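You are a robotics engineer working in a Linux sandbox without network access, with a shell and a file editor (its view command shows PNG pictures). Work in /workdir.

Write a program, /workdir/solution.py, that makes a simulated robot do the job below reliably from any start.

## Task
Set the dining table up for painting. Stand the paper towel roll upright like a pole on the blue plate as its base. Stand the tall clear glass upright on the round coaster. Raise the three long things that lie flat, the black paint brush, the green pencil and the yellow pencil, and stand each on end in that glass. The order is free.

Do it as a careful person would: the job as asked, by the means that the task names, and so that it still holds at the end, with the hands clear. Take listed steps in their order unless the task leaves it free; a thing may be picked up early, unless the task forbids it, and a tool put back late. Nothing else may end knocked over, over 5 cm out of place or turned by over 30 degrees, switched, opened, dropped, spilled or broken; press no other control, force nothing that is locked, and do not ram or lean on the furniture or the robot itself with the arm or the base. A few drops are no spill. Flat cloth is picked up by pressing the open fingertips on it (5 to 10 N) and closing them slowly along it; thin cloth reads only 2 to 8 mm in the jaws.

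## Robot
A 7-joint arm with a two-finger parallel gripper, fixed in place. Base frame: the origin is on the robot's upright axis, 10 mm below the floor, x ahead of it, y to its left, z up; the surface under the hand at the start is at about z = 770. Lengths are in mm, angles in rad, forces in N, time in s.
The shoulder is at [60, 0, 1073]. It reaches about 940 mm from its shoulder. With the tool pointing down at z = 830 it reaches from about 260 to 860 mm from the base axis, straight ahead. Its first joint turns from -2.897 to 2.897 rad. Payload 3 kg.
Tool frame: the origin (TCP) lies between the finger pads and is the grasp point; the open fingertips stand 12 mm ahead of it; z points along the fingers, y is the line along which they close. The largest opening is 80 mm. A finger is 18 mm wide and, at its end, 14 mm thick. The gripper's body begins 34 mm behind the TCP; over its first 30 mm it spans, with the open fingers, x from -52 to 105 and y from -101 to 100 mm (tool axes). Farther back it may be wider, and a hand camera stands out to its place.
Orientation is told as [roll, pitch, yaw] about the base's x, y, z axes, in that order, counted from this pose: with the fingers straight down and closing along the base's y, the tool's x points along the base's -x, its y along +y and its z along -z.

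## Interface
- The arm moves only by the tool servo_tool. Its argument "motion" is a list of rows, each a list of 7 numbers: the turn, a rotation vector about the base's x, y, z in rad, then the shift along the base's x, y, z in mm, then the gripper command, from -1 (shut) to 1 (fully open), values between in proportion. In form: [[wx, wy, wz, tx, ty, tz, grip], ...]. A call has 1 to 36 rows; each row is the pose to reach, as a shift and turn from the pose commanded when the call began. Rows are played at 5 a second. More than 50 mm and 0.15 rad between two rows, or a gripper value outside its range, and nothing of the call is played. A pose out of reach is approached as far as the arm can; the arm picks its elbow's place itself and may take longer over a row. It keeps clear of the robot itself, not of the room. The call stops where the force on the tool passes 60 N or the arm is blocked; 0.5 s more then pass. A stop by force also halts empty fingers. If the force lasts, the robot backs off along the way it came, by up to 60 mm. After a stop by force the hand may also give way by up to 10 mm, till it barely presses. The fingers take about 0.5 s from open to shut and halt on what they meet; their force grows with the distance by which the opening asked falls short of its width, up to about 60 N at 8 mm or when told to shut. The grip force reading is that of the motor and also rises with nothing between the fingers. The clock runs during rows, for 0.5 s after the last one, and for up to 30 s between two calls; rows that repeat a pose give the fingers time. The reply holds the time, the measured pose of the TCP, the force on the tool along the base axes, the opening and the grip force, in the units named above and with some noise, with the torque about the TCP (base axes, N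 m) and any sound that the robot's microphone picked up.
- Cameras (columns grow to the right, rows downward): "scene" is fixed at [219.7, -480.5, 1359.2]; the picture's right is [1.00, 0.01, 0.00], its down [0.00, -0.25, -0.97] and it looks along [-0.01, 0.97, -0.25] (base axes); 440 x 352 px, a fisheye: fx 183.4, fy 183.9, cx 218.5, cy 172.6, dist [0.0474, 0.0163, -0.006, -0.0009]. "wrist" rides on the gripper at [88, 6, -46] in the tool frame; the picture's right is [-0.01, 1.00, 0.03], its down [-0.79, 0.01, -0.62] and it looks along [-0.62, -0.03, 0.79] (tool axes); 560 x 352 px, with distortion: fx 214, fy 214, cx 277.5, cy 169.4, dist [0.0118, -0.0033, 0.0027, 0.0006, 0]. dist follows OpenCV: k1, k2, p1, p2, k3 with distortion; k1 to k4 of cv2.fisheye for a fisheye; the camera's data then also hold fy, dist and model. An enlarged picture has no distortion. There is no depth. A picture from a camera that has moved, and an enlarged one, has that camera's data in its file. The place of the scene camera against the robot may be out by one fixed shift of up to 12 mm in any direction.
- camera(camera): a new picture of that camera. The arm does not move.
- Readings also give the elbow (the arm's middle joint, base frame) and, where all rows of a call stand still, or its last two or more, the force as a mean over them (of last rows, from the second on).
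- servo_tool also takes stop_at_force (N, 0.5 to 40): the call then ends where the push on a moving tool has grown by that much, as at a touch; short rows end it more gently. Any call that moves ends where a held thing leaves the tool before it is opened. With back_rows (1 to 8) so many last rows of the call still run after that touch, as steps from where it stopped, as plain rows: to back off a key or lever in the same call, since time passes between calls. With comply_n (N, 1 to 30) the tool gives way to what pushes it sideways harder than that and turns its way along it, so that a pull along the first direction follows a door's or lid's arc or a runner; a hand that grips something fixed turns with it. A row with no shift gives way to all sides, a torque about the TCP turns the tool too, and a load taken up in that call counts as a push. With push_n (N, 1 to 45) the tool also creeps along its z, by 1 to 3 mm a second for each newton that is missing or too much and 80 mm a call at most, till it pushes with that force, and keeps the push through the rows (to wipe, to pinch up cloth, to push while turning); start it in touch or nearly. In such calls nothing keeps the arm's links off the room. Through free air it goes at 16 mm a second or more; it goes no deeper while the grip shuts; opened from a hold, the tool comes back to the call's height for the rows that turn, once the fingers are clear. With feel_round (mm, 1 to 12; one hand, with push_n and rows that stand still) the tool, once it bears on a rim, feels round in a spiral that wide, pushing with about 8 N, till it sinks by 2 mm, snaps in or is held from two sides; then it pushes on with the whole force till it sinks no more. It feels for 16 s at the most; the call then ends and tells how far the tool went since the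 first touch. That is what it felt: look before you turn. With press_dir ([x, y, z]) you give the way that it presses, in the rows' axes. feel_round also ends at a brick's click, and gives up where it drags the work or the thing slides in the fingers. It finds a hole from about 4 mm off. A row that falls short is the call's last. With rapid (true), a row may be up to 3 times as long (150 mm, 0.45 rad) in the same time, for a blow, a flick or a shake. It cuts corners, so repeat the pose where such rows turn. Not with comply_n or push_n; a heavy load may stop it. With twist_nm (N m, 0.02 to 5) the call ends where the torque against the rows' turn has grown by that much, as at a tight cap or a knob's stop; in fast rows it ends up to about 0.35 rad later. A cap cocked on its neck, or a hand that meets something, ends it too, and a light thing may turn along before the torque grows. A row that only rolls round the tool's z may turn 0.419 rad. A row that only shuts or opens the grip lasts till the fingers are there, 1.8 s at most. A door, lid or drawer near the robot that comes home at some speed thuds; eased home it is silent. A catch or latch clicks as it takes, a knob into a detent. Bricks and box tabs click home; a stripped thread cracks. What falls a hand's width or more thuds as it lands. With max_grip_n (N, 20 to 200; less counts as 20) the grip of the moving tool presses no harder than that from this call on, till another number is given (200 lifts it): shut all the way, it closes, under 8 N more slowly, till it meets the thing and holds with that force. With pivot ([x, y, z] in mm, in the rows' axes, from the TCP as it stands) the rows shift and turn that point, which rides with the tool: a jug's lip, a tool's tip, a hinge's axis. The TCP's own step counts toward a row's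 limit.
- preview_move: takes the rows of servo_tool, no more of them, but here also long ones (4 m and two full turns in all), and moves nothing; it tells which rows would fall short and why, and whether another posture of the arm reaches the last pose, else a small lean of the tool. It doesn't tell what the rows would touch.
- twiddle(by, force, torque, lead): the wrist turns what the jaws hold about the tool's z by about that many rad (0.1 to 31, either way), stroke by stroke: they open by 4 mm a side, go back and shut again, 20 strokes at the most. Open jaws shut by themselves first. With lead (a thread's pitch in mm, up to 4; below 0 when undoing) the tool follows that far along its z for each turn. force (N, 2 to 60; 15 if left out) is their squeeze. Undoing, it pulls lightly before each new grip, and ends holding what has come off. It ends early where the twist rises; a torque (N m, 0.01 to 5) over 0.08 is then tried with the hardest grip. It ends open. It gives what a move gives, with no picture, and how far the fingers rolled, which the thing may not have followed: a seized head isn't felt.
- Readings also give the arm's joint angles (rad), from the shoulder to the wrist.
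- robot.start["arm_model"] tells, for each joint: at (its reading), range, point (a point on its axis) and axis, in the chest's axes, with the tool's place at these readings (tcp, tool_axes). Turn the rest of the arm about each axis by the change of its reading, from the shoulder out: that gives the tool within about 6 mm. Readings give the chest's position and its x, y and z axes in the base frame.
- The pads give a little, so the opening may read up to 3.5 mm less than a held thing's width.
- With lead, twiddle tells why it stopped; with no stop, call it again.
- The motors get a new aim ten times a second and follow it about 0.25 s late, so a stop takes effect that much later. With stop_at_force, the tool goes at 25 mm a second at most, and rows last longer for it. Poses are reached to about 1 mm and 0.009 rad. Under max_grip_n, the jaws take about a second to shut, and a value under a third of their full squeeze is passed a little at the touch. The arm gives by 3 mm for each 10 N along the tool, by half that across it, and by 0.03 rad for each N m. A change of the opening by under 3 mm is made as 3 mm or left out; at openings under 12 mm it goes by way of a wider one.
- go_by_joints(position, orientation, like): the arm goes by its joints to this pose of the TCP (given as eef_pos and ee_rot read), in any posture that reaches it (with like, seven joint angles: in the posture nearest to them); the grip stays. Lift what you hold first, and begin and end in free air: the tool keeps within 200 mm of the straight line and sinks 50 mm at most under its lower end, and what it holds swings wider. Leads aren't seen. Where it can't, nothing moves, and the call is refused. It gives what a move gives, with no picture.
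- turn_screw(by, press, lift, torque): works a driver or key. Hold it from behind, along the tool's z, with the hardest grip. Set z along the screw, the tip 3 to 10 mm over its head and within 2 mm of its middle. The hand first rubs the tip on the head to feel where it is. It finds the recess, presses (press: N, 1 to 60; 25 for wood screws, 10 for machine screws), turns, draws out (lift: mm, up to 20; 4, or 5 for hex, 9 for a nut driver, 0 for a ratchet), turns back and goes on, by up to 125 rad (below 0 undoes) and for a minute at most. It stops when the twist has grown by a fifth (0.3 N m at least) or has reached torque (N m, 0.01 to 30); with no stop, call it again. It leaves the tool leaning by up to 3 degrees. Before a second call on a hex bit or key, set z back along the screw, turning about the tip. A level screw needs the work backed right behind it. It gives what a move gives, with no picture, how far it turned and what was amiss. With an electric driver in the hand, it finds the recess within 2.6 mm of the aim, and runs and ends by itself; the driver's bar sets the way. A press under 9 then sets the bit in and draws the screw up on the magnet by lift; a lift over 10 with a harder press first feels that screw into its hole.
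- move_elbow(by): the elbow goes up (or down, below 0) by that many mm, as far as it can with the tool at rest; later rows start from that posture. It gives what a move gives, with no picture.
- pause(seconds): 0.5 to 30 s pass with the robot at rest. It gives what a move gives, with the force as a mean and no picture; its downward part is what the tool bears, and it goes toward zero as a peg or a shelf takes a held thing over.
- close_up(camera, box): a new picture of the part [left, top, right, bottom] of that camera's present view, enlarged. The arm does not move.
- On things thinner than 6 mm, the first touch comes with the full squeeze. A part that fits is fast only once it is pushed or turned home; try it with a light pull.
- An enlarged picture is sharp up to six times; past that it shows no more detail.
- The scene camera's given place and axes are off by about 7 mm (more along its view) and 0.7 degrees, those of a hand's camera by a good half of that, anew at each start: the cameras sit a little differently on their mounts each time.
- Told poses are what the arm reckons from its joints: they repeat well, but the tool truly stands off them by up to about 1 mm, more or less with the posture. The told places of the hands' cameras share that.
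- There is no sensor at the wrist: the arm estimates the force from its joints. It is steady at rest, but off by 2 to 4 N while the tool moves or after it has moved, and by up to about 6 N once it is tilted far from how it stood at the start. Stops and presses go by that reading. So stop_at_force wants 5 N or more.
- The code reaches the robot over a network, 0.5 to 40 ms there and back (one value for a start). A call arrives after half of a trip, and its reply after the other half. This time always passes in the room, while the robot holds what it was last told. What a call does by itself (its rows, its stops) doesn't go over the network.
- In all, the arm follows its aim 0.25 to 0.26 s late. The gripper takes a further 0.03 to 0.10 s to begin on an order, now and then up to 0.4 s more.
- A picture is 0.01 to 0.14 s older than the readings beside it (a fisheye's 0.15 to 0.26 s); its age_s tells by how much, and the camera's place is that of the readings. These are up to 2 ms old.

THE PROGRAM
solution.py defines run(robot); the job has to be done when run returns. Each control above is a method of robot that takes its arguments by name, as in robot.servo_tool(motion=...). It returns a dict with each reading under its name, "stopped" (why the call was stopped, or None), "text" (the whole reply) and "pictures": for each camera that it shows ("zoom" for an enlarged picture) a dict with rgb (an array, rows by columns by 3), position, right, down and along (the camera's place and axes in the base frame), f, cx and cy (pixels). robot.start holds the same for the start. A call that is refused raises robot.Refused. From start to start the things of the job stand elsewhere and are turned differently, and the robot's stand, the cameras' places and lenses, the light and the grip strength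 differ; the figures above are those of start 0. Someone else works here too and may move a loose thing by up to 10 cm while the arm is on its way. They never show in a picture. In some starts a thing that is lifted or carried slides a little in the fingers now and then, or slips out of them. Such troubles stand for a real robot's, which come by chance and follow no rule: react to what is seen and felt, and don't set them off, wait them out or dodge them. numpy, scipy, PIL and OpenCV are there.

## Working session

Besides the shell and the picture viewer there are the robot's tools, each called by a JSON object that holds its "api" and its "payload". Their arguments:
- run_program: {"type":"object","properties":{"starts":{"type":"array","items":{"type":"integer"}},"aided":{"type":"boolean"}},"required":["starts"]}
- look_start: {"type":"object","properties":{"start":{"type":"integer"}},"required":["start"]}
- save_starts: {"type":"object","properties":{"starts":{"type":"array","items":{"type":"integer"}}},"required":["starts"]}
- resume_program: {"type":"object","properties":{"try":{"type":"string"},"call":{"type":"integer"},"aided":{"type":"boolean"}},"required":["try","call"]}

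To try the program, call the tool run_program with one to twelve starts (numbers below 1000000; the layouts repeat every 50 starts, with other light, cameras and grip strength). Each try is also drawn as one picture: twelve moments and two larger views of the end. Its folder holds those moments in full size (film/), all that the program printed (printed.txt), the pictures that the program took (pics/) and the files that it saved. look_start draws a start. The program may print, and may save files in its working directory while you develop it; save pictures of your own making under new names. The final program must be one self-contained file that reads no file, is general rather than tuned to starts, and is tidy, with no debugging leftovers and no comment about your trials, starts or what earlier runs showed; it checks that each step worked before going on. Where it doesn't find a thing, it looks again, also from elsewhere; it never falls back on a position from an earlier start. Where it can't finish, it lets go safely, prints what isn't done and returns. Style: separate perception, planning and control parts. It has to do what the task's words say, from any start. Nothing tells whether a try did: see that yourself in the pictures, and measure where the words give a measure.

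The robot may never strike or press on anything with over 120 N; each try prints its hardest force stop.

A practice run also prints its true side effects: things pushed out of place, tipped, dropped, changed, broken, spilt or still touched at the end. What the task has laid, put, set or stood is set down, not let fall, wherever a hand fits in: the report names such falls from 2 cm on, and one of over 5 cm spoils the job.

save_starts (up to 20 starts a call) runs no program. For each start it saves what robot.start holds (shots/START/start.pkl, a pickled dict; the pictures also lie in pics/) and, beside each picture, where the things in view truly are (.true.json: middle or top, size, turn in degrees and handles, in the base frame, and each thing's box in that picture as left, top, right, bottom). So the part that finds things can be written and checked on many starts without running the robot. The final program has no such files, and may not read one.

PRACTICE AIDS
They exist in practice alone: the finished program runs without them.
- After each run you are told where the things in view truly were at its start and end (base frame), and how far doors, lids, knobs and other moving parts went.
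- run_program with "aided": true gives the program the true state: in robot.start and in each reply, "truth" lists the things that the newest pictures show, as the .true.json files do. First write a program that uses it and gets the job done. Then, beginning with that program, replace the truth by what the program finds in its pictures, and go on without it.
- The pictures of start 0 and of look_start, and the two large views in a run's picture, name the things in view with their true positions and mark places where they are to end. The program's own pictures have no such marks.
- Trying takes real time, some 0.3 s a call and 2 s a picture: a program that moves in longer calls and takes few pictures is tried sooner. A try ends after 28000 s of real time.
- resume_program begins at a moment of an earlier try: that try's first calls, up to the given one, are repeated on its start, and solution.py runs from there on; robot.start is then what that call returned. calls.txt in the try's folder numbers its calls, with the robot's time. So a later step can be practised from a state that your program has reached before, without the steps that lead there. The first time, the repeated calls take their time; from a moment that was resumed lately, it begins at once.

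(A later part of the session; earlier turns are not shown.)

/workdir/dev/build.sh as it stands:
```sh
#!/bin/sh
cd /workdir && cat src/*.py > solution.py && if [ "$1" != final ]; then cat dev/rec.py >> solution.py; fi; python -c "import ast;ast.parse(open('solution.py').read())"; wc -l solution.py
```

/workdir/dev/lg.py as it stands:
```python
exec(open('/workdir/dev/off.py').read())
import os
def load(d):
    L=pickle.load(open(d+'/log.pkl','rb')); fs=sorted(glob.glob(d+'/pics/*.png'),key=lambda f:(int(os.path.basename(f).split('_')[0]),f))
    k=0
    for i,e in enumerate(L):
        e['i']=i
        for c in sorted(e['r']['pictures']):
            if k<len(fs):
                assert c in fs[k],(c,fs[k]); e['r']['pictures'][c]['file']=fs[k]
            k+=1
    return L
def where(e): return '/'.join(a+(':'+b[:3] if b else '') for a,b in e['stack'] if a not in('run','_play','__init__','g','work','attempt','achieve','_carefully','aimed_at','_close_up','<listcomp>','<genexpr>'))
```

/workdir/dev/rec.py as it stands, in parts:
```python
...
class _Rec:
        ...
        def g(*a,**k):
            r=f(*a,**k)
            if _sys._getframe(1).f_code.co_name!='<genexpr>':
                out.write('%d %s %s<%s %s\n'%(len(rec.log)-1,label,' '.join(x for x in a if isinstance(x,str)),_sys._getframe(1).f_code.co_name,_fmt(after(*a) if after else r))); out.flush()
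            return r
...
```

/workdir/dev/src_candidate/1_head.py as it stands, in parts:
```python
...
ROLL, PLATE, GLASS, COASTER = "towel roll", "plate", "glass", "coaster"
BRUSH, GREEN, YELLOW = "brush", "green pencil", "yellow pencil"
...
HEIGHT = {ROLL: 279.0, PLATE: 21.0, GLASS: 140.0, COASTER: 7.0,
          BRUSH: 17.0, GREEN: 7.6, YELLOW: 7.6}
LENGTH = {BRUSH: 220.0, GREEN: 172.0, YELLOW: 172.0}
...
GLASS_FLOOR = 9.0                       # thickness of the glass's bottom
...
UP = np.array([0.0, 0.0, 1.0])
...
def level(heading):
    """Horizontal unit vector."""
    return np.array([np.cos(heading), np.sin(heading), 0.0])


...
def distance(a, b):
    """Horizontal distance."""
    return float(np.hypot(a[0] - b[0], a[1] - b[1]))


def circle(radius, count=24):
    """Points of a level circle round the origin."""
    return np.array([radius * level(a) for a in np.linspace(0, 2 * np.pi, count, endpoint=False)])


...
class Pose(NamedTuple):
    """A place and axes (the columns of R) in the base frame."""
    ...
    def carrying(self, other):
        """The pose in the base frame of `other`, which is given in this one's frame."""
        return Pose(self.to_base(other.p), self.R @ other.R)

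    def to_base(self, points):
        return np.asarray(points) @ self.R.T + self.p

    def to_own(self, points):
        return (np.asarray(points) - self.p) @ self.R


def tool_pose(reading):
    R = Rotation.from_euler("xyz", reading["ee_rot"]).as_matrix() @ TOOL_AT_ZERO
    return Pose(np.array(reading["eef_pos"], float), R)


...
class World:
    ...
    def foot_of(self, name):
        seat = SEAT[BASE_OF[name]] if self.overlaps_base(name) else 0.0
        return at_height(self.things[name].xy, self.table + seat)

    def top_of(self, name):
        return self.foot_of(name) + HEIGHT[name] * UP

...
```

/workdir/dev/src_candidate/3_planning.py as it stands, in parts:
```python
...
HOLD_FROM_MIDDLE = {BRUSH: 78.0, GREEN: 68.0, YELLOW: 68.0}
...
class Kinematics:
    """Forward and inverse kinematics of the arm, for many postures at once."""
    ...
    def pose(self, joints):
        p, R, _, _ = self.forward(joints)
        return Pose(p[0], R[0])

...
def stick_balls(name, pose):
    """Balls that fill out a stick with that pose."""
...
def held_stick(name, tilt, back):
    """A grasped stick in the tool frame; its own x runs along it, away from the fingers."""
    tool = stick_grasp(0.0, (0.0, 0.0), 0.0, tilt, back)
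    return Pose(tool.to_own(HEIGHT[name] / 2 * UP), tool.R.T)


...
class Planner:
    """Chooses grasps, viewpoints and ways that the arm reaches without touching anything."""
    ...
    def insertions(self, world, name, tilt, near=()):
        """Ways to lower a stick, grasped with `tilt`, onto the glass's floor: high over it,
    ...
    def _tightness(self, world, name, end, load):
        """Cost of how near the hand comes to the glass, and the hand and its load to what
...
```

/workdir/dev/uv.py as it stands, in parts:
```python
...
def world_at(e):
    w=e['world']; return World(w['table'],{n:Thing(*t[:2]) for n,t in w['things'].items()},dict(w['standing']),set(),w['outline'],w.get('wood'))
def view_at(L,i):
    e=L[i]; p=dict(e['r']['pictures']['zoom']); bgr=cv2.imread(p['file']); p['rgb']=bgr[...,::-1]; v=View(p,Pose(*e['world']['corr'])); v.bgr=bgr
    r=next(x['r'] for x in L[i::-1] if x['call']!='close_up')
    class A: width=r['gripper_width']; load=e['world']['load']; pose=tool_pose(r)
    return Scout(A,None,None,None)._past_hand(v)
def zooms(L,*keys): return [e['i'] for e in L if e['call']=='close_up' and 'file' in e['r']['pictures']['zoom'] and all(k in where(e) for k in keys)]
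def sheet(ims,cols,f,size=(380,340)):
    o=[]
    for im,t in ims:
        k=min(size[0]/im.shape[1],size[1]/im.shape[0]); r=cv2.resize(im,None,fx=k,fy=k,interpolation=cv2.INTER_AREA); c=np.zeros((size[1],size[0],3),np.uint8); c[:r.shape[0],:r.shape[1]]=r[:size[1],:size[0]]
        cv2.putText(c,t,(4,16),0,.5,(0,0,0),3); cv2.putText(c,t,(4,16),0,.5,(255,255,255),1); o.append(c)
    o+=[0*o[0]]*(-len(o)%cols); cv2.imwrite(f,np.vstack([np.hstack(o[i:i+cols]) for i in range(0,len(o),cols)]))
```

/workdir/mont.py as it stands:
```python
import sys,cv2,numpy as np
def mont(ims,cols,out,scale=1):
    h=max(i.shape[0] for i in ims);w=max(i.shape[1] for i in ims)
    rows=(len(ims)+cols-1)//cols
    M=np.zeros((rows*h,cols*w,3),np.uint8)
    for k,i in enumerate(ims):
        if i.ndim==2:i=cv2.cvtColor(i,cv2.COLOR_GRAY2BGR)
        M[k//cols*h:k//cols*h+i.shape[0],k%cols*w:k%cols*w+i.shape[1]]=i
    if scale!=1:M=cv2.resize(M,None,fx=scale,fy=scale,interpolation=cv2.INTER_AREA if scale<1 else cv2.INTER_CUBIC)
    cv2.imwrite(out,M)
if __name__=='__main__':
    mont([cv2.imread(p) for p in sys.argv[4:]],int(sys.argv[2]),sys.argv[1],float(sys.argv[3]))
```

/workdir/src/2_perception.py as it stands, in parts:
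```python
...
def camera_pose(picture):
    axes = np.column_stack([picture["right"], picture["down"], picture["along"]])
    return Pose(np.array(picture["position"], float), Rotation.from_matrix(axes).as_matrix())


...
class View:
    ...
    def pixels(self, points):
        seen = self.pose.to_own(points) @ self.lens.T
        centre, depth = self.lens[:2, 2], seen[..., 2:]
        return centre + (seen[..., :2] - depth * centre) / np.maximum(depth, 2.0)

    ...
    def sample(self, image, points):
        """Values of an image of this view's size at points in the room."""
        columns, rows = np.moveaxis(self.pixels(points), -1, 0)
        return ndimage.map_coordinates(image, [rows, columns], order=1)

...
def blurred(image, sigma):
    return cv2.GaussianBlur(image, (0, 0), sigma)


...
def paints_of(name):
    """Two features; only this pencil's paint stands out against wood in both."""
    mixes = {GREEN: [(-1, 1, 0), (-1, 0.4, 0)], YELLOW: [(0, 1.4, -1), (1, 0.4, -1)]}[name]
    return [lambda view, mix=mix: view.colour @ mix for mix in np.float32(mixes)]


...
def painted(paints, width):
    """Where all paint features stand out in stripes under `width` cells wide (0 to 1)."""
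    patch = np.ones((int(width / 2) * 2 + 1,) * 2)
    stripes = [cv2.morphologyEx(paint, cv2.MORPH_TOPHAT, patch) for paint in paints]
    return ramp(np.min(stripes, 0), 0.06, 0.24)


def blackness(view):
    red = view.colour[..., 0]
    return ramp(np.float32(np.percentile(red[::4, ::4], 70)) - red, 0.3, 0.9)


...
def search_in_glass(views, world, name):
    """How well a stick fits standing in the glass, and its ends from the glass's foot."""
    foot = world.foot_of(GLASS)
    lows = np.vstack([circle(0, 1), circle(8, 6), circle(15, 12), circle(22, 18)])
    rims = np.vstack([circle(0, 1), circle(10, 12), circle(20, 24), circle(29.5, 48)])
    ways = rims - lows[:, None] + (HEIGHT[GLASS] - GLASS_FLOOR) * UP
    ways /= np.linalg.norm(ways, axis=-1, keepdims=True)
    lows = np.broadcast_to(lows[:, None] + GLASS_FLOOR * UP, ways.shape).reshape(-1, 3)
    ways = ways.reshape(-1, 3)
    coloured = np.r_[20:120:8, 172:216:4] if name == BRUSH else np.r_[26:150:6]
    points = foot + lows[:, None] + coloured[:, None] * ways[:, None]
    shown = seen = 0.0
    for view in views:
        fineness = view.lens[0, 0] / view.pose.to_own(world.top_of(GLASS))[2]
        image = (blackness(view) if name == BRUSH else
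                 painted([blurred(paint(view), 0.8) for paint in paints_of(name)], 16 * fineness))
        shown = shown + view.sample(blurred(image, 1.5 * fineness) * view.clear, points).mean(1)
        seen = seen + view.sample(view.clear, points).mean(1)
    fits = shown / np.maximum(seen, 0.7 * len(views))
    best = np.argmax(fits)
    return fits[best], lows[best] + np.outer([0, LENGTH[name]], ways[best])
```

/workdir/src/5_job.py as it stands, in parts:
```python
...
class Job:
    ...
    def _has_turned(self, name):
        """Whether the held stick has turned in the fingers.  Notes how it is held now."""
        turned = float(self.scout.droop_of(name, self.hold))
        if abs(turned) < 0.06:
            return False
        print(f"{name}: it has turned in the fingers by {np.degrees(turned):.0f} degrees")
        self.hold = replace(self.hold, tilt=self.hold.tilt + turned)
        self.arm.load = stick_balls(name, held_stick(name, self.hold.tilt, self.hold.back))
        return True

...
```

{"api": "run_program", "payload": {"starts": [563,565,557,491,545,546,550,562], "aided": true}}

```text
start 563: the program ran to its end; ended at 466 s after 307 calls; force stops 0; side effects: none; picture: runs/067_start563/film.png
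truly, at the start (base frame, mm): paper towel roll middle [929.0, -19.0, 901.0], turned -135.0 degrees; waffle plate middle [694.0, -210.0, 774.0], turned -56.0 degrees; water glass middle [718.0, 540.0, 832.0], turned -17.0 degrees; coaster middle [776.0, 314.0, 765.0], turned 79.0 degrees; paint brush middle [649.0, 74.0, 770.0], turned -153.0 degrees; pencil middle [581.0, 360.0, 766.0], turned -50.0 degrees; pencil middle [482.0, 263.0, 766.0], turned -175.0 degrees
truly, at the end (base frame, mm): paper towel roll middle [696.0, -212.0, 915.0], turned -138.0 degrees; waffle plate middle [696.0, -212.0, 774.0], turned -55.0 degrees; water glass middle [777.0, 314.0, 839.0], turned -17.0 degrees; coaster middle [776.0, 314.0, 765.0], turned 79.0 degrees; paint brush middle [777.0, 323.0, 887.0], turned 89.0 degrees
towel roll: it does not bear where it should
yellow pencil: the arm was stopped: the held thing left the tool; the commanded pose is now the measured one
brush: it has turned in the fingers by 5 degrees
green pencil: it was felt to stand in the glass, but can't be seen there
The table is set up for painting.

start 565: the program ran to its end; ended at 426 s after 272 calls; force stops 0; side effects: none; picture: runs/067_start565/film.png
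truly, at the start (base frame, mm): paper towel roll middle [917.0, 73.0, 906.0], turned 137.0 degrees; waffle plate middle [745.0, -232.0, 779.0], turned 157.0 degrees; water glass middle [813.0, 222.0, 837.0], turned 151.0 degrees; coaster middle [607.0, 11.0, 770.0], turned 10.0 degrees; paint brush middle [444.0, -185.0, 775.0], turned 74.0 degrees; pencil middle [683.0, 480.0, 771.0], turned 171.0 degrees; pencil middle [520.0, 214.0, 771.0], turned -23.0 degrees
truly, at the end (base frame, mm): paper towel roll middle [749.0, -237.0, 919.0], turned 124.0 degrees; waffle plate middle [749.0, -238.0, 779.0], turned 157.0 degrees; water glass middle [607.0, 13.0, 844.0], turned 120.0 degrees; coaster middle [607.0, 11.0, 770.0], turned 10.0 degrees; paint brush middle [604.0, 5.0, 893.0], turned 77.0 degrees; pencil middle [593.0, 33.0, 868.0], turned -72.0 degrees
towel roll: it does not bear where it should
green pencil: the arm was stopped: the held thing left the tool; the commanded pose is now the measured one
The table is set up for painting.

start 557: the program ran to its end; ended at 389 s after 233 calls; force stops 0; side effects: none; picture: runs/067_start557/film.png
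truly, at the start (base frame, mm): paper towel roll middle [852.0, -158.0, 897.0], turned 103.0 degrees; waffle plate middle [606.0, -315.0, 770.0], turned 88.0 degrees; water glass middle [740.0, 209.0, 827.0], turned 46.0 degrees; coaster middle [515.0, 85.0, 761.0], turned 154.0 degrees; paint brush middle [430.0, -133.0, 765.0], turned 96.0 degrees; pencil middle [539.0, 412.0, 761.0], turned 23.0 degrees; pencil middle [400.0, 158.0, 761.0], turned 106.0 degrees
truly, at the end (base frame, mm): paper towel roll middle [606.0, -315.0, 909.0], turned 88.0 degrees; waffle plate middle [607.0, -315.0, 770.0], turned 88.0 degrees; water glass middle [514.0, 86.0, 834.0], turned 46.0 degrees; coaster middle [515.0, 85.0, 761.0], turned 154.0 degrees; paint brush middle [519.0, 80.0, 883.0], turned 135.0 degrees; pencil middle [498.0, 102.0, 859.0], turned 135.0 degrees; pencil middle [490.0, 82.0, 859.0], turned -170.0 degrees
The table is set up for painting.

start 491: the program ran to its end; ended at 411 s after 274 calls; force stops 0; side effects: none; picture: runs/067_start491/film.png
truly, at the start (base frame, mm): paper towel roll middle [854.0, 87.0, 892.0], turned -102.0 degrees; waffle plate middle [675.0, -247.0, 765.0], turned 65.0 degrees; water glass middle [767.0, 274.0, 823.0], turned -97.0 degrees; coaster middle [511.0, 154.0, 756.0], turned 64.0 degrees; paint brush middle [419.0, -174.0, 761.0], turned -85.0 degrees; pencil middle [686.0, 495.0, 756.0], turned 0.0 degrees; pencil middle [542.0, 417.0, 756.0], turned 179.0 degrees
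truly, at the end (base frame, mm): paper towel roll middle [674.0, -247.0, 906.0], turned -104.0 degrees; waffle plate middle [675.0, -247.0, 765.0], turned 65.0 degrees; water glass middle [521.0, 154.0, 830.0], turned -98.0 degrees; coaster middle [511.0, 154.0, 756.0], turned 64.0 degrees; paint brush middle [512.0, 159.0, 878.0], turned 141.0 degrees; pencil middle [533.0, 165.0, 850.0], turned 153.0 degrees; pencil middle [509.0, 169.0, 853.0], turned 104.0 degrees
yellow pencil: the arm was stopped: stopped in row 4: the held thing left the tool; the commanded pose is now the measured one
brush: it has turned in the fingers by 6 degrees
green pencil: it was felt to stand in the glass, but can't be seen there
The table is set up for painting.

start 545: the program ran to its end; ended at 397 s after 254 calls; force stops 0; side effects: none; picture: runs/067_start545/film.png
truly, at the start (base frame, mm): paper towel roll middle [741.0, 103.0, 906.0], turned 3.0 degrees; waffle plate middle [766.0, -184.0, 779.0], turned 56.0 degrees; water glass middle [688.0, 466.0, 836.0], turned 120.0 degrees; coaster middle [529.0, -4.0, 770.0], turned 63.0 degrees; paint brush middle [362.0, -118.0, 774.0], turned -109.0 degrees; pencil middle [558.0, 402.0, 770.0], turned 158.0 degrees; pencil middle [470.0, 188.0, 770.0], turned -11.0 degrees
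truly, at the end (base frame, mm): paper towel roll middle [766.0, -183.0, 919.0], turned 2.0 degrees; waffle plate middle [765.0, -183.0, 779.0], turned 56.0 degrees; water glass middle [530.0, -4.0, 843.0], turned 75.0 degrees; coaster middle [529.0, -5.0, 770.0], turned 63.0 degrees; paint brush middle [533.0, -11.0, 892.0], turned 120.0 degrees
green pencil: it was felt to stand in the glass, but can't be seen there
The table is set up for painting.

start 546: the program ran to its end; ended at 336 s after 194 calls; force stops 0; side effects: none; picture: runs/067_start546/film.png
truly, at the start (base frame, mm): paper towel roll middle [802.0, 150.0, 904.0], turned -78.0 degrees; waffle plate middle [835.0, -260.0, 778.0], turned 63.0 degrees; water glass middle [810.0, 336.0, 835.0], turned 136.0 degrees; coaster middle [607.0, 196.0, 768.0], turned -36.0 degrees; paint brush middle [566.0, -301.0, 773.0], turned 123.0 degrees; pencil middle [696.0, 479.0, 769.0], turned 82.0 degrees; pencil middle [495.0, 283.0, 769.0], turned -2.0 degrees
truly, at the end (base frame, mm): paper towel roll middle [838.0, -261.0, 917.0], turned -86.0 degrees; waffle plate middle [839.0, -261.0, 778.0], turned 63.0 degrees; water glass middle [608.0, 195.0, 842.0], turned 90.0 degrees; coaster middle [608.0, 196.0, 768.0], turned -36.0 degrees; paint brush middle [607.0, 196.0, 891.0], turned 58.0 degrees; pencil middle [595.0, 216.0, 867.0], turned -49.0 degrees; pencil middle [620.0, 186.0, 863.0], turned 79.0 degrees
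The table is set up for painting.

start 550: the program ran to its end; ended at 459 s after 265 calls; force stops 0; side effects: none; picture: runs/067_start550/film.png
truly, at the start (base frame, mm): paper towel roll middle [930.0, -127.0, 909.0], turned -68.0 degrees; waffle plate middle [463.0, -316.0, 782.0], turned 75.0 degrees; water glass middle [827.0, 341.0, 840.0], turned -133.0 degrees; coaster middle [672.0, -10.0, 773.0], turned -169.0 degrees; paint brush middle [405.0, -22.0, 778.0], turned -22.0 degrees; pencil middle [536.0, 393.0, 774.0], turned -68.0 degrees; pencil middle [413.0, 271.0, 774.0], turned 69.0 degrees
truly, at the end (base frame, mm): paper towel roll middle [460.0, -319.0, 923.0], turned -127.0 degrees; waffle plate middle [459.0, -319.0, 782.0], turned 78.0 degrees; water glass middle [673.0, -13.0, 847.0], turned 152.0 degrees; coaster middle [672.0, -11.0, 773.0], turned -169.0 degrees; paint brush middle [674.0, -10.0, 896.0], turned 45.0 degrees; pencil middle [689.0, -4.0, 868.0], turned 144.0 degrees; pencil middle [677.0, -31.0, 870.0], turned -40.0 degrees
towel roll: the fingers met something on their way down
towel roll: it does not bear where it should
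The table is set up for painting.

start 562: the program ran to its end; ended at 361 s after 215 calls; force stops 0; side effects: none; picture: runs/067_start562/film.png
truly, at the start (base frame, mm): paper towel roll middle [643.0, -658.0, 907.0], turned -118.0 degrees; waffle plate middle [327.0, -644.0, 780.0], turned 1.0 degrees; water glass middle [657.0, -345.0, 838.0], turned 153.0 degrees; coaster middle [403.0, -404.0, 771.0], turned 20.0 degrees; paint brush middle [81.0, -423.0, 776.0], turned -120.0 degrees; pencil middle [689.0, -172.0, 772.0], turned 11.0 degrees; pencil middle [499.0, -83.0, 772.0], turned -75.0 degrees
truly, at the end (base frame, mm): paper towel roll middle [326.0, -644.0, 920.0], turned -119.0 degrees; waffle plate middle [327.0, -644.0, 780.0], turned 1.0 degrees; water glass middle [402.0, -403.0, 845.0], turned 153.0 degrees; coaster middle [403.0, -404.0, 771.0], turned 20.0 degrees; paint brush middle [395.0, -406.0, 894.0], turned 15.0 degrees; pencil middle [410.0, -391.0, 866.0], turned 118.0 degrees; pencil middle [399.0, -381.0, 869.0], turned 132.0 degrees
towel roll: the fingers met something on their way down
The table is set up for painting.
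```

```bash
cd /workdir && export OMP_NUM_THREADS=1 OPENBLAS_NUM_THREADS=1 && cat > dev/dr11.py <<'EOF'
exec(open('/workdir/dev/uv.py').read())
for d in sorted(glob.glob('runs/%s*'%sys.argv[1])):
    L=load(d); M={int(l.split()[0]):l.split()[-1] for l in open(d+'/dbg.txt') if ' droop ' in l}; out=[]
    for i in zooms(L,'droop_of'):
        e=L[i]; name=[b for a,b in e['stack'] if a=='droop_of'][0]; r=next(x['r'] for x in L[i::-1] if x['call']!='close_up')
        st=tool_pose(r).carrying(held_stick(name,e['world']['tilt'],HOLD_FROM_MIDDLE[name])); s='%s@%d %s'%(name[0],i,M[i])
        for t in e['r'].get('truth',[]):
            if t['name']==('paint brush' if name==BRUSH else 'pencil') and np.linalg.norm(st.to_own(t['centre']))<45:
                s+='/%.2f'%(-st.to_own(t['handles'][0])[2]/141 if name==BRUSH else -st.to_own(t['centre'])[2]/68)
        out.append(s)
    print(d[-3:],', '.join(out)); last=None; o=[]
    for e in L:
        for t in e['r'].get('truth',[]) if e['call']=='close_up' else ():
            if t['name']=='water glass':
                if last is None or distance(last,t['centre'])>3: o.append('%d:%s'%(e['i'],np.round(t['centre'][:2]).astype(int))); last=t['centre']
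    print('    glass',*o[-3:])
EOF
python dev/dr11.py 067; grep -v "search" runs/067_start491/dbg.txt | tail -62
```

```text
491 g@115 0.03/0.04, y@158 -0.02/0.01, b@187 0.11/0.10, b@190 -0.01/-0.02
    glass 2:[767 274] 91:[512 154] 202:[521 154]
545 g@113 0.00/0.01, y@145 -0.00/0.00, b@173 0.02/0.01
    glass 2:[688 466] 89:[529  -4]
546 g@111 -0.00/0.01, y@141 0.02/0.02, b@168 0.01/0.01
    glass 2:[810 336] 86:[607 196]
550 g@178 0.00/0.01, y@209 0.01/0.04, b@238 0.05/0.06
    glass 3:[827 341] 153:[672 -11]
557 g@129 -0.01/-0.00, y@162 0.00/0.00, b@194 0.01/0.01
    glass 2:[740 209] 105:[514  86]
562 g@132 0.00/0.02, y@162 0.02/0.00, b@191 0.00/0.02
    glass 2:[ 657 -345] 109:[ 402 -404]
563 g@142 -0.01/0.01, y@194 0.01/0.02, b@222 0.08/0.08, b@225 0.00/-0.00
    glass 2:[718 540] 118:[776 315]
565 g@175 0.02/0.02, y@207 0.02/0.00, b@237 0.03/0.01
    glass 2:[813 222] 122:[606  12]
111 travel <look_at Move(c1.3 h0 t0.00)
114 travel <_insert Move(c0.9 h315 t0.30)
115 droop green pencil<_has_turned 0.03
117 touch <_insert 1.52
124 travel <look_at Move(c0.7 h0 t0.00)
126 travel <look_at Move(c0.9 h0 t0.00)
128 travel <look_at Move(c0.6 h0 t0.00)
130 travel <look_at Move(c1.9 h0 t0.00)
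133 travel <_approach Move(c1.9 h359 t0.30)
134 still_there yellow pencil<confirm True
135 touch <_fingers_to_table 0.92
137 grip <_take_stick 6.40
138 PRINT yellow pencil: the arm was stopped: stopped in row 4: the held thing left the tool; the commanded pose is now the measured one<_carefully yellow pencil: the arm was stopped: stopped in row 4: the held thing left the tool; the commanded pose is now the measured one
143 travel <look_at Move(c0.6 h0 t0.00)
145 travel <look_at Move(c1.9 h0 t0.00)
148 travel <_approach Move(c1.9 h-1 t0.30)
149 still_there yellow pencil<confirm True
150 touch <_fingers_to_table 0.72
152 grip <_take_stick 6.40
154 travel <look_at Move(c1.4 h0 t0.00)
157 travel <_insert Move(c1.2 h330 t0.30)
158 droop yellow pencil<_has_turned -0.02
160 touch <_insert 1.63
167 travel <look_at Move(c0.7 h0 t0.00)
169 travel <look_at Move(c0.9 h0 t0.00)
171 travel <look_at Move(c0.8 h0 t0.00)
174 travel <_approach Move(c3.1 h95 t0.50)
175 still_there brush<confirm True
176 touch <_fingers_to_table 0.80
178 grip <_take_stick 49.70
182 travel <look_at Move(c1.6 h0 t0.00)
186 travel <_insert Move(c2.6 h330 t0.50)
187 droop brush<_has_turned 0.11
187 PRINT brush: it has turned in the fingers by 6 degrees<_has_turned brush: it has turned in the fingers by 6 degrees
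189 travel <_insert Move(c2.3 h330 t0.61)
190 droop brush<_has_turned -0.01
194 touch <_insert 2.83
201 travel <look_at Move(c0.7 h0 t0.00)
203 travel <look_at Move(c0.9 h0 t0.00)
205 travel <look_at Move(c5.1 h0 t0.00)
207 travel <look_at Move(c0.6 h0 t0.00)
209 travel <look_at Move(c7.3 h0 t0.00)
211 travel <look_at Move(c1.4 h0 t0.00)
213 travel <look_at Move(c0.7 h0 t0.00)
215 travel <look_at Move(c0.9 h0 t0.00)
217 travel <look_at Move(c1.3 h0 t0.00)
220 travel <look_at Move(c2.9 h0 t0.00)
222 travel <look_at Move(c0.7 h0 t0.00)
224 travel <look_at Move(c0.9 h0 t0.00)
226 travel <look_at Move(c1.2 h0 t0.00)
228 travel <look_at Move(c3.0 h0 t0.00)
231 travel <_views_from Move(c0.7 h0 t0.00)
236 travel <_views_from Move(c1.5 h0 t0.00)
241 travel <_views_from Move(c1.0 h0 t0.00)
248 travel <_views_from Move(c1.6 h0 t0.00)
254 travel <_views_from Move(c0.8 h0 t0.00)
259 travel <_views_from Move(c1.5 h0 t0.00)
264 travel <_views_from Move(c1.9 h0 t0.00)
270 travel <_views_from Move(c1.9 h0 t0.00)
274 PRINT green pencil: it was felt to stand in the glass, but can't be seen there<stands_in_glass green pencil: it was felt to stand in the glass, but can't be seen there
274 PRINT The table is set up for painting.<run The table is set up for painting.
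real 610 s, cpu 58 s
```

```bash
cd /workdir && export OMP_NUM_THREADS=1 OPENBLAS_NUM_THREADS=1 && cat > /tmp/a.py <<'EOF'
exec(open('/workdir/dev/uv.py').read())
L=load('runs/067_start491')
for e in L[166:205]:
    r=e['r']
    if e['call']!='close_up':
        if e['i']>185: print(e['i'],'%.1f'%r['clock'],where(e)[-40:],np.round(r['eef_pos']),np.round(r['contact_force'],1),r['gripper_width'],(r['stopped'] or '')[:30])
    else:
        if e['i'] in(168,170,172,183,202,204): print(e['i'],'   ',[(t['name'][:7],np.round(t['centre']).astype(int).tolist()) for t in r.get('truth',[]) if t['name'] in('pencil','paint brush','water glass')],{k[0]:np.round(v).astype(int).tolist() for k,v in L[e['i']+1]['world']['standing'].items()})
sheet([(view_at(L,i).bgr,str(i)) for i in (168,170,183,190,202,204)],3,'/tmp/s.png',(500,320))
EOF
python /tmp/a.py; ls runs/067_start491/film
```

```text
168     [('water g', [512, 154, 830]), ('paint b', [419, -174, 761]), ('pencil', [520, 158, 849]), ('pencil', [488, 149, 854])] {'g': [[-7, 13, 9], [-25, 23, 180]], 'y': [[0, 0, 9], [0, 0, 181]]}
170     [('water g', [512, 154, 830]), ('paint b', [419, -174, 761]), ('pencil', [520, 158, 849]), ('pencil', [488, 149, 854])] {'g': [[8, 13, 9], [-13, -10, 178]], 'y': [[-15, 0, 9], [-33, -10, 180]]}
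172     [('water g', [512, 154, 830]), ('paint b', [419, -174, 761]), ('pencil', [520, 158, 849]), ('pencil', [488, 149, 854])] {'g': [[8, 13, 9], [-13, -10, 178]], 'y': [[-15, 0, 9], [-33, -10, 180]]}
183     [('water g', [512, 154, 830]), ('paint b', [600, 95, 977]), ('pencil', [520, 158, 849]), ('pencil', [488, 149, 854])] {'g': [[8, 13, 9], [-13, -10, 178]], 'y': [[-15, 0, 9], [-33, -10, 180]]}
186 296.0 k:bru/_insert:bru/travel/swing/_swing_to [ 520.  150. 1161.] [ 1.4 -1.1  0.3] 49.5 
188 298.6 k:bru/_insert:bru/travel/swing/_swing_to [ 520.  149. 1200.] [ 0.  -2.1 -0.2] 49.5 
189 299.5 k:bru/_insert:bru/travel/swing/_swing_to [ 521.  150. 1161.] [ 1.  -1.5 -0.3] 49.5 
191 308.8 ve_stick:bru/_insert:bru/touch_down/feel [520. 150. 981.] [ 4.  -1.8  0.3] 49.5 
192 311.5 ve_stick:bru/_insert:bru/touch_down/feel [520. 150. 959.] [ 2.1 -2.3  1. ] 49.5 stopped in row 11: the force o
193 312.2 _stick:bru/_insert:bru/touch_down/follow [520. 150. 962.] [ 2.8 -2.3 -0.5] 49.5 
194 313.8 ve_stick:bru/_insert:bru/touch_down/feel [520. 150. 959.] [ 3.5 -0.9  1.3] 49.5 stopped in row 5: the force on
195 314.4 move_stick:bru/_insert:bru/move/follow [520. 150. 960.] [ 4.3 -1.4  0.5] 49.5 
196 315.6 ick:bru/_insert:bru/_release:bru/open_to [520. 150. 960.] [ 4.4 -1.3  1.4] 55.7 
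197 316.7 ick:bru/_insert:bru/_release:bru/open_to [520. 150. 959.] [ 4.6 -1.4  1.5] 63.8 
198 318.6 move_stick:bru/_insert:bru/move/follow [ 573.  119. 1004.] [ 2.7 -3.6  0.2] 63.8 
199 320.1 e_stick:bru/_insert:bru/_withdraw/follow [ 572.  120. 1064.] [ 1.4 -2.1  1.1] 63.8 
200 321.2 _stick:bru/_insert:bru/_withdraw/open_to [ 572.  120. 1064.] [ 1.5 -1.9  1.6] 79.6 
201 322.9 glass/look_at:gla/travel/swing/_swing_to [ 548.  140. 1081.] [ 2.  -0.3 -0.1] 79.6 
202     [('water g', [521, 154, 830]), ('paint b', [512, 159, 878]), ('pencil', [533, 165, 850]), ('pencil', [509, 169, 853])] {'g': [[8, 13, 9], [-13, -10, 178]], 'y': [[-15, 0, 9], [-33, -10, 180]], 'b': [[0, 0, 9], [0, 0, 229]]}
203 326.7 glass/look_at:gla/travel/swing/_swing_to [ 507.  144. 1086.] [ 2.3 -2.3  0.5] 79.6 
204     [('water g', [521, 154, 830]), ('paint b', [512, 159, 878]), ('pencil', [533, 165, 850]), ('pencil', [509, 169, 853])] {'g': [[8, 13, 9], [-13, -10, 178]], 'y': [[8, 13, 9], [-12, 33, 179]], 'b': [[4, 7, 9], [-3, 29, 228]]}
00_0s.png
01_19s.png
02_53s.png
03_82s.png
04_110s.png
05_138s.png
06_165s.png
07_200s.png
08_241s.png
09_309s.png
10_367s.png
11_411s.png
```

View /tmp/s.png

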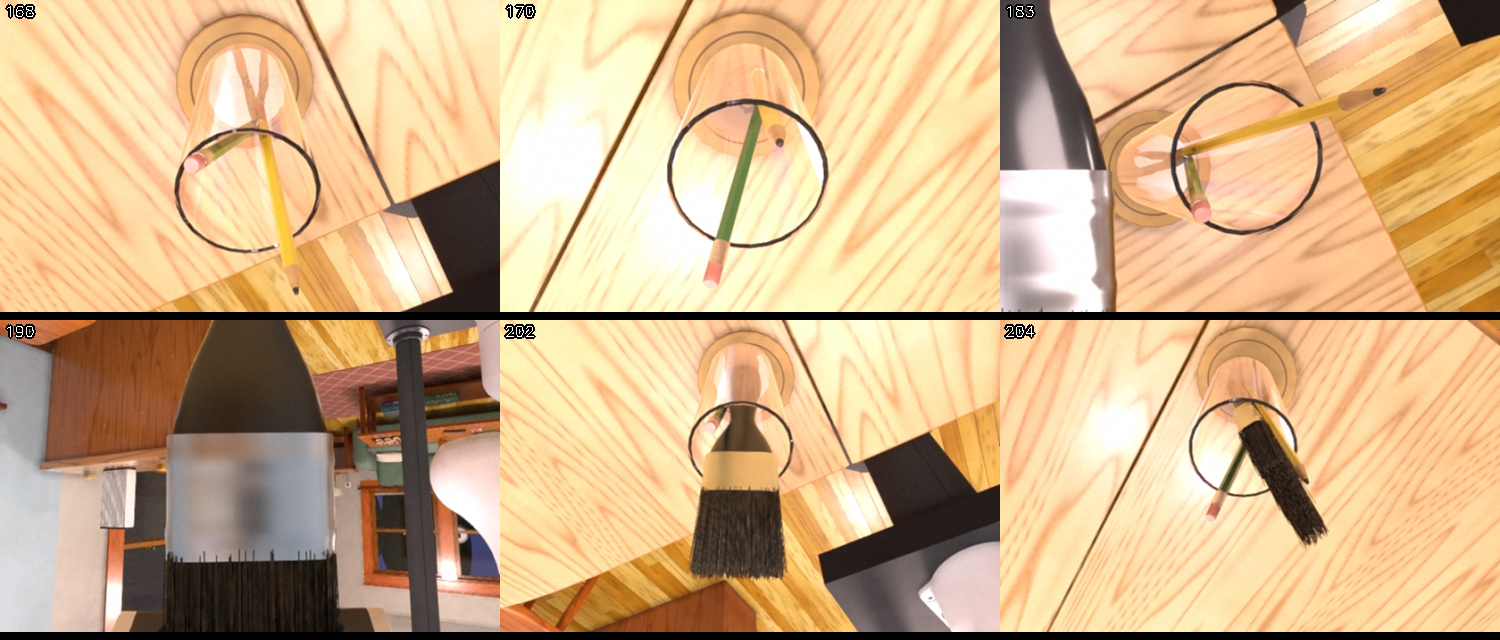

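```bash
cd /workdir && export OMP_NUM_THREADS=1 OPENBLAS_NUM_THREADS=1 && ls runs/067_start491 && cat > dev/ing.py <<'EOF'
exec(open('/workdir/dev/uv.py').read())
G=[]
for d in sorted(glob.glob('runs/0[3-9]*')):
    if not os.path.exists(d+'/log.pkl') or d<'runs/040': continue
    try: L=load(d)
    except Exception: continue
    ins=[e['i'] for e in L if '_insert:bru/_release' in where(e)]
    if not ins: continue
    i=ins[0]; w=L[i]['world']; a=w['things'][GLASS][0]
    later=[e for e in L[i:] if e['world'] and GLASS in e['world']['things'] and not np.allclose(e['world']['things'][GLASS][0],a)]
    if not later: continue
    G.append((distance(later[0]['world']['things'][GLASS][0],a),d[5:],i,any('truth' in e['r'] for e in L[:3])))
G.sort(reverse=True); print(len(G),np.round(np.percentile([g[0] for g in G],[50,75,90,95,100]),1)); print([('%.0f'%g[0],*g[1:]) for g in G[:14]]); pickle.dump(G,open('/tmp/G.pkl','wb'))
L=load('runs/067_start491'); print([t for t in L[170]['r']['truth'] if t['name']=='pencil'])
EOF
python dev/ing.py
```

```text
calls.txt
dbg.txt
film
film.png
log.pkl
pics
printed.txt
solution.py
28 [0.6 0.9 2.3 4.  7.6]
[('8', '067_start491', 196, True), ('5', '057_start546', 257, False), ('2', '044_start525', 207, False), ('2', '058_start553', 190, False), ('2', '044_start524', 194, False), ('1', '055_start1634', 208, False), ('1', '044_start521', 189, False), ('1', '058_start546', 205, False), ('1', '067_start546', 172, True), ('1', '044_start527', 203, False), ('1', '067_start545', 177, True), ('1', '044_start522', 177, False), ('1', '044_start526', 199, False), ('1', '067_start550', 242, True)]
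[{'name': 'pencil', 'centre': [520.0, 158.0, 849.0], 'size': [172.0, 8.0, 8.0], 'yaw': 179.0, 'tilt': 102, 'foot_top_z': [767.0, 930.0]}, {'name': 'pencil', 'centre': [488.0, 149.0, 854.0], 'size': [172.0, 8.0, 8.0], 'yaw': -168.0, 'tilt': 85, 'foot_top_z': [768.0, 940.0]}]
```

```bash
cd /workdir && export OMP_NUM_THREADS=1 OPENBLAS_NUM_THREADS=1 && cat > dev/ing2.py <<'EOF'
exec(open('/workdir/dev/uv.py').read())
def true_ends(t,foot):
    c=np.array(t['centre'])-foot; best=None
    for s in(1,-1):
        for lean in np.arange(0,.45,.005):
            w=s*np.sin(lean)*level(np.radians(t['yaw']))+np.cos(lean)*UP; lo=c-86*w; rim=lo+w*(140-lo[2])/w[2]
            e=abs(np.hypot(*rim[:2])-29.5)+max(np.hypot(*lo[:2])-25,0)+.3*abs(172*w[2]+4*np.sin(lean)-np.diff(t['foot_top_z'])[0])
            if best is None or e<best[0]: best=e,np.array([lo,c+86*w])
    return best[1]
def new_search(views, world, name, base=0.3):
    foot = world.foot_of(GLASS)
    lows = np.vstack([circle(0, 1), circle(8, 6), circle(15, 12), circle(22, 18)])
    rims = np.vstack([circle(0, 1), circle(10, 12), circle(20, 24), circle(29.5, 48)])
    ways = rims - lows[:, None] + (HEIGHT[GLASS] - GLASS_FLOOR) * UP
    ways /= np.linalg.norm(ways, axis=-1, keepdims=True)
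    lows = np.broadcast_to(lows[:, None] + GLASS_FLOOR * UP, ways.shape).reshape(-1, 3)
    ways = ways.reshape(-1, 3)
    coloured = np.r_[20:120:8, 172:216:4] if name == BRUSH else np.r_[26:150:6]
    points = foot + lows[:, None] + coloured[:, None] * ways[:, None]
    shown = seen = expl = 0.0
    for view in views:
        fineness = view.lens[0, 0] / view.pose.to_own(world.top_of(GLASS))[2]
        image = (blackness(view) if name == BRUSH else
                 painted([blurred(paint(view), 0.8) for paint in paints_of(name)], 16 * fineness))
        s=view.sample(blurred(image, 1.5 * fineness) * view.clear, points).mean(1); k=view.sample(view.clear, points).mean(1)
        shown = shown + s; seen = seen + k
        expl=expl+(s-base*k)*np.linalg.norm(np.ptp(view.pixels(points),axis=1),axis=1)/fineness
    fits = shown / np.maximum(seen, 0.7 * len(views))
    best = np.argmax(expl)
    return fits[best], lows[best] + np.outer([0, LENGTH[name]], ways[best])
C=[]
for d in sorted(glob.glob('runs/06[5-9]*')):
    if not os.path.exists(d+'/log.pkl'): continue
    L=load(d); Z=zooms(L,'seen_in_glass')
    for a,b in zip(Z,Z[1:]):
        if b-a>4 or 'truth' not in L[b]['r']: continue
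        W=world_at(L[b])
        if BRUSH in W.standing: continue
        foot=W.foot_of(GLASS); T=[true_ends(t,foot) for i in(a,b) for t in L[i]['r']['truth'] if t['name']=='pencil' and distance(t['centre'],foot)<45]
        for n in W.standing: C.append((d[-3:],a,b,n,[view_at(L,a),view_at(L,b)],W,T))
if __name__=='__main__':
  for s,a,b,n,V,W,T in C:
    o=[]
    for f in (search_in_glass,lambda *x:new_search(*x,0.),lambda *x:new_search(*x,.25)):
        fit,e=f(V,W,n); t=min(T,key=lambda t:np.abs(t-e).sum()); o.append('%.2f %2.0f %2.0f'%(fit,distance(t[0],e[0]),distance(t[1],e[1])))
    print(s,b,n[0],' | '.join(o),'  true',np.round(t[:,:2]).astype(int).tolist())
EOF
python dev/ing2.py
```

```text
491 142 g 0.55  9  3 | 0.55  0  4 | 0.55  9  3   true [[-13, 8], [-31, 14]]
491 177 g 0.59 10  3 | 0.59 10  3 | 0.59 10  3   true [[-14, 8], [-31, 14]]
491 177 y 0.75  6  2 | 0.72  5  8 | 0.72  5  8   true [[-14, -3], [-31, -15]]
542 155 g 0.69  5  2 | 0.66  3  1 | 0.66  3  1   true [[-11, 10], [-24, 25]]
542 191 g 0.70  5  2 | 0.66  4  6 | 0.70  5  2   true [[-9, 9], [-24, 25]]
542 191 y 0.87  4  5 | 0.87  4  5 | 0.87  4  5   true [[4, 12], [17, 30]]
544 178 g 0.58  3  1 | 0.57  6  1 | 0.58  3  1   true [[5, 12], [9, 34]]
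544 216 g 0.40  9  2 | 0.40  2  1 | 0.40  2  1   true [[6, 13], [-2, 34]]
544 216 y 0.91  1  1 | 0.91  1  1 | 0.91  1  1   true [[-8, 12], [-22, 26]]
545 179 g 0.56  3  1 | 0.56  3  1 | 0.56  3  1   true [[-1, 12], [-15, 32]]
545 246 g 0.56  2  1 | 0.56  2  1 | 0.56  2  1   true [[-2, 13], [-14, 31]]
545 246 y 0.82  3  5 | 0.82  3  5 | 0.82  3  5   true [[2, -13], [0, -35]]
546 172 g 0.57  4  2 | 0.57  4  2 | 0.57  4  2   true [[-11, 15], [-18, 28]]
546 209 g 0.55  1  1 | 0.55  1  1 | 0.55  1  1   true [[-9, 13], [-21, 27]]
546 209 y 0.83  4  2 | 0.83  4  2 | 0.83  4  2   true [[-1, 19], [22, -35]]
550 182 g 0.40 27  2 | 0.40 27  2 | 0.40 27  2   true [[0, 25], [-4, -40]]
550 224 g 0.42  5  7 | 0.42  5  7 | 0.42  5  7   true [[2, 11], [-28, -28]]
550 224 y 0.79  5  4 | 0.75  6  5 | 0.79  5  4   true [[1, 10], [-9, 34]]
557 153 g 0.76  7  2 | 0.70  2  0 | 0.70  2  0   true [[-6, 6], [-26, 25]]
557 195 g 0.73  6  4 | 0.66  1  2 | 0.73  6  4   true [[-5, 7], [-24, 27]]
557 195 y 0.86 12  4 | 0.86 12  4 | 0.86 12  4   true [[-10, -2], [-35, -7]]
561 145 g 0.76  2  2 | 0.76  2  2 | 0.76  2  2   true [[-7, 12], [-11, 33]]
561 185 g 0.78  1  1 | 0.78  1  1 | 0.78  1  1   true [[-7, 12], [-12, 32]]
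561 185 y 0.88  3  5 | 0.88  3  5 | 0.88  3  5   true [[6, 10], [7, 34]]
563 134 g 0.52 12  5 | 0.50  4  1 | 0.50  4  1   true [[-2, 11], [2, 35]]
563 170 g 0.56  3  1 | 0.56  3  1 | 0.56  3  1   true [[-2, 9], [2, 36]]
563 170 y 0.82  6  2 | 0.81  3  0 | 0.81  3  0   true [[7, 6], [29, 21]]
565 138 g 0.66  3  1 | 0.63  6  2 | 0.63  6  2   true [[5, 13], [9, 33]]
565 259 g 0.63  3  3 | 0.63  3  3 | 0.63  3  3   true [[3, 14], [7, 34]]
565 259 y 0.87  2  2 | 0.87  2  2 | 0.87  2  2   true [[-6, 14], [-14, 31]]
491 127 g 0.48  4  3 | 0.48  4  3 | 0.48  4  3   true [[-10, 9], [-23, 26]]
491 170 g 0.46 27 20 | 0.36  5  1 | 0.36  5  1   true [[-25, 5], [41, 4]]
491 170 y 0.74  3  3 | 0.66 11  5 | 0.66 11  5   true [[-14, -3], [-34, -7]]
545 125 g 0.57  4  1 | 0.57  4  1 | 0.57  4  1   true [[-2, 12], [-14, 32]]
545 157 g 0.41  4  1 | 0.41  4  1 | 0.41  4  1   true [[-3, 13], [-14, 31]]
545 157 y 0.71  4  2 | 0.69  5  3 | 0.69  5  3   true [[-10, 4], [-33, 12]]
546 123 g 0.51  1  1 | 0.49  6  2 | 0.51  1  1   true [[-7, 12], [-16, 30]]
546 153 g 0.51  1  1 | 0.51  1  1 | 0.51  1  1   true [[-7, 13], [-16, 30]]
546 153 y 0.86  6  2 | 0.86  6  2 | 0.86  6  2   true [[4, 18], [20, -35]]
550 190 g 0.49  2  1 | 0.47 13  4 | 0.47 13  4   true [[-1, 13], [1, 34]]
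550 223 g 0.55  1  1 | 0.55  1  1 | 0.55  1  1   true [[0, 16], [9, 32]]
550 223 y 0.87  6  2 | 0.82  7  5 | 0.83  4  0   true [[-13, 14], [26, -32]]
557 142 g 0.73  7  2 | 0.70  2  1 | 0.70  2  1   true [[-6, 7], [-26, 25]]
557 177 g 0.73  7  3 | 0.73  7  3 | 0.73  7  3   true [[-6, 6], [-25, 26]]
557 177 y 0.84 10  3 | 0.84 10  3 | 0.84 10  3   true [[-12, -2], [-34, -6]]
562 144 g 0.78  3  1 | 0.78  3  1 | 0.78  3  1   true [[14, -2], [33, 11]]
562 174 g 0.61  3  5 | 0.60  5  2 | 0.60  5  2   true [[14, -3], [33, 10]]
562 174 y 0.85  5  1 | 0.85  5  1 | 0.85  5  1   true [[3, 10], [13, 33]]
563 156 g 0.54  3  2 | 0.52  6  1 | 0.54  3  2   true [[-1, 13], [1, 35]]
563 206 g 0.55  3  1 | 0.54  6  1 | 0.54  6  1   true [[-1, 12], [1, 35]]
563 206 y 0.83  3  1 | 0.83  3  1 | 0.83  3  1   true [[11, 10], [27, 21]]
565 187 g 0.68  5  1 | 0.68  5  1 | 0.68  5  1   true [[6, 11], [3, 35]]
565 221 g 0.55  6  3 | 0.55  6  3 | 0.55  6  3   true [[4, 12], [2, 35]]
565 221 y 0.83  4  1 | 0.83  4  1 | 0.83  4  1   true [[-10, 11], [-16, 30]]
```

```bash
cd /workdir && export OMP_NUM_THREADS=1 OPENBLAS_NUM_THREADS=1 && python - <<'EOF'
p='src/2_perception.py'; s=open(p).read()
s=s.replace('''    """How well a stick fits standing in the glass, and its ends from the glass's foot."""
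''','''    """How well a stick fits standing in the glass, and its ends from the glass's foot, in the
    stance that accounts for the longest stretch of its colour."""
''')
old=s[s.index("    shown = seen = 0.0\n    for view in views:\n        fineness"):]
new='''    shown = seen = stretch = 0.0
    for view in views:
        fineness = view.lens[0, 0] / view.pose.to_own(world.top_of(GLASS))[2]
        image = (blackness(view) if name == BRUSH else
                 painted([blurred(paint(view), 0.8) for paint in paints_of(name)], 16 * fineness))
        share = view.sample(blurred(image, 1.5 * fineness) * view.clear, points).mean(1)
        length = np.linalg.norm(np.ptp(view.pixels(points), axis=1), axis=1) / fineness
        shown, stretch = shown + share, stretch + share * length
        seen = seen + view.sample(view.clear, points).mean(1)
    fits = shown / np.maximum(seen, 0.7 * len(views))
    best = np.argmax(stretch * fits)
    return fits.max(), lows[best] + np.outer([0, LENGTH[name]], ways[best])


'''
s=s.replace(old,new); open(p,'w').write(s)
EOF
dev/build.sh; cat > /tmp/b.py <<'EOF'
__name__='x'; exec(open('/workdir/dev/ing2.py').read())
E=[]
for s,a,b,n,V,W,T in C:
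    fit,e=search_in_glass(V,W,n); t=min(T,key=lambda t:np.abs(t-e).sum()); E.append((distance(t[0],e[0]),distance(t[1],e[1])))
    if max(E[-1])>9: print(s,b,n,np.round(E[-1]))
print(np.mean(E,0))
for d in ('067_start491','067_start546','067_start550'):
    L=load('runs/'+d); i=zooms(L,'droop_of','bru')[-1]; W=world_at(L[i]); r=L[i-1]['r']
    for s,a,b,n,V,_,T in C:
        if s==d[-3:]: W.standing[n]=search_in_glass(V,W,n)[1]
    st=L[0]['r']; tool=tool_pose(st); cam=camera_pose(st['pictures']['wrist'])
    P=Planner(Kinematics(st),Pose(tool.to_own(cam.p),tool.R.T@cam.R)); t=L[i]['world']['tilt']; print(d,{k:np.round(v).tolist() for k,v in W.standing.items()})
    held=held_stick(BRUSH,t,78.)
    for m in P.insertions(W,BRUSH,t,[np.array(r['joint angles'])])[:5]:
        print('  c%.1f h%.0f tight %.1f'%(m.cost,np.degrees(m.heading),P._tightness(W,BRUSH,m.poses[2],stick_balls(BRUSH,held))),np.round(m.poses[2].carrying(held).to_base([110,0,0])-W.foot_of(GLASS)))
EOF
python /tmp/b.py; grep -n "def stick_balls" -A14 src/3_planning.py
```

```text
2235 solution.py
491 142 green pencil [9. 3.]
491 177 green pencil [10.  3.]
550 182 green pencil [27.  2.]
557 195 yellow pencil [12.  4.]
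557 177 yellow pencil [10.  3.]
[4.64595139 2.08712308]
067_start491 {'green pencil': [[-21.0, 8.0, 9.0], [41.0, 3.0, 170.0]], 'yellow pencil': [[-15.0, 0.0, 9.0], [-33.0, -10.0, 180.0]]}
  c2.8 h300 tight 1.8 [ 5. -8.  9.]
  c2.8 h315 tight 1.9 [ 6. -6.  9.]
  c3.2 h330 tight 2.2 [ 8. -4.  9.]
  c3.2 h270 tight 1.9 [ 0. -9.  9.]
  c3.3 h285 tight 2.1 [ 2. -9.  9.]
067_start546 {'green pencil': [[-7.0, 13.0, 9.0], [-17.0, 29.0, 180.0]], 'yellow pencil': [[8.0, 13.0, 9.0], [21.0, -33.0, 174.0]]}
  c2.5 h240 tight 1.2 [-5. -8.  9.]
  c2.6 h255 tight 1.4 [-2. -9.  9.]
  c2.9 h270 tight 1.8 [ 0. -9.  9.]
  c3.0 h225 tight 1.5 [-6. -6.  9.]
  c3.2 h285 tight 2.1 [ 2. -9.  9.]
067_start550 {'green pencil': [[-7.0, 13.0, 9.0], [12.0, 33.0, 179.0]], 'yellow pencil': [[-17.0, 14.0, 9.0], [26.0, -32.0, 169.0]]}
  c3.7 h255 tight 2.6 [-2. -9.  9.]
  c3.7 h285 tight 2.8 [-0.  0.  9.]
  c3.7 h270 tight 2.7 [ 0. -9.  9.]
  c3.8 h285 tight 2.6 [ 2. -9.  9.]
  c3.9 h270 tight 3.1 [0. 0. 9.]
100:def stick_balls(name, pose):
101-    """Balls that fill out a stick with that pose."""
102-    radius = HEIGHT[name] / 2
103-    along = np.linspace(-1, 1, 17) * (LENGTH[name] / 2 - radius)
104-    rows = [0 * along]
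105-    if name == BRUSH:
106-        rows += [side * (np.interp(along, *BRUSH_OUTLINE.T) - radius) for side in (-1, 1)]
107-    centres = np.vstack([np.column_stack([along, across, 0 * along]) for across in rows])
108-    return np.column_stack([pose.to_base(centres), np.full(len(centres), radius)])
109-
110-
111-class Obstacles:
112-    """The room round the arm: the table top, the headroom, the robot's mast, and upright columns
113-    for the things.  A tall thing that has not been found yet may stand anywhere."""
114-
```

```bash
cd /workdir && python - <<'EOF'
p='src/5_job.py'; s=open(p).read()
s=s.replace("        if abs(turned) < 0.06:\n","        if abs(turned) < (0.035 if name == BRUSH else 0.06):\n")
open(p,'w').write(s)
EOF
dev/build.sh; df -h /workdir | tail -1
```

```text
2235 solution.py
/dev/vda        252G  8.3G   73G  11% /
```

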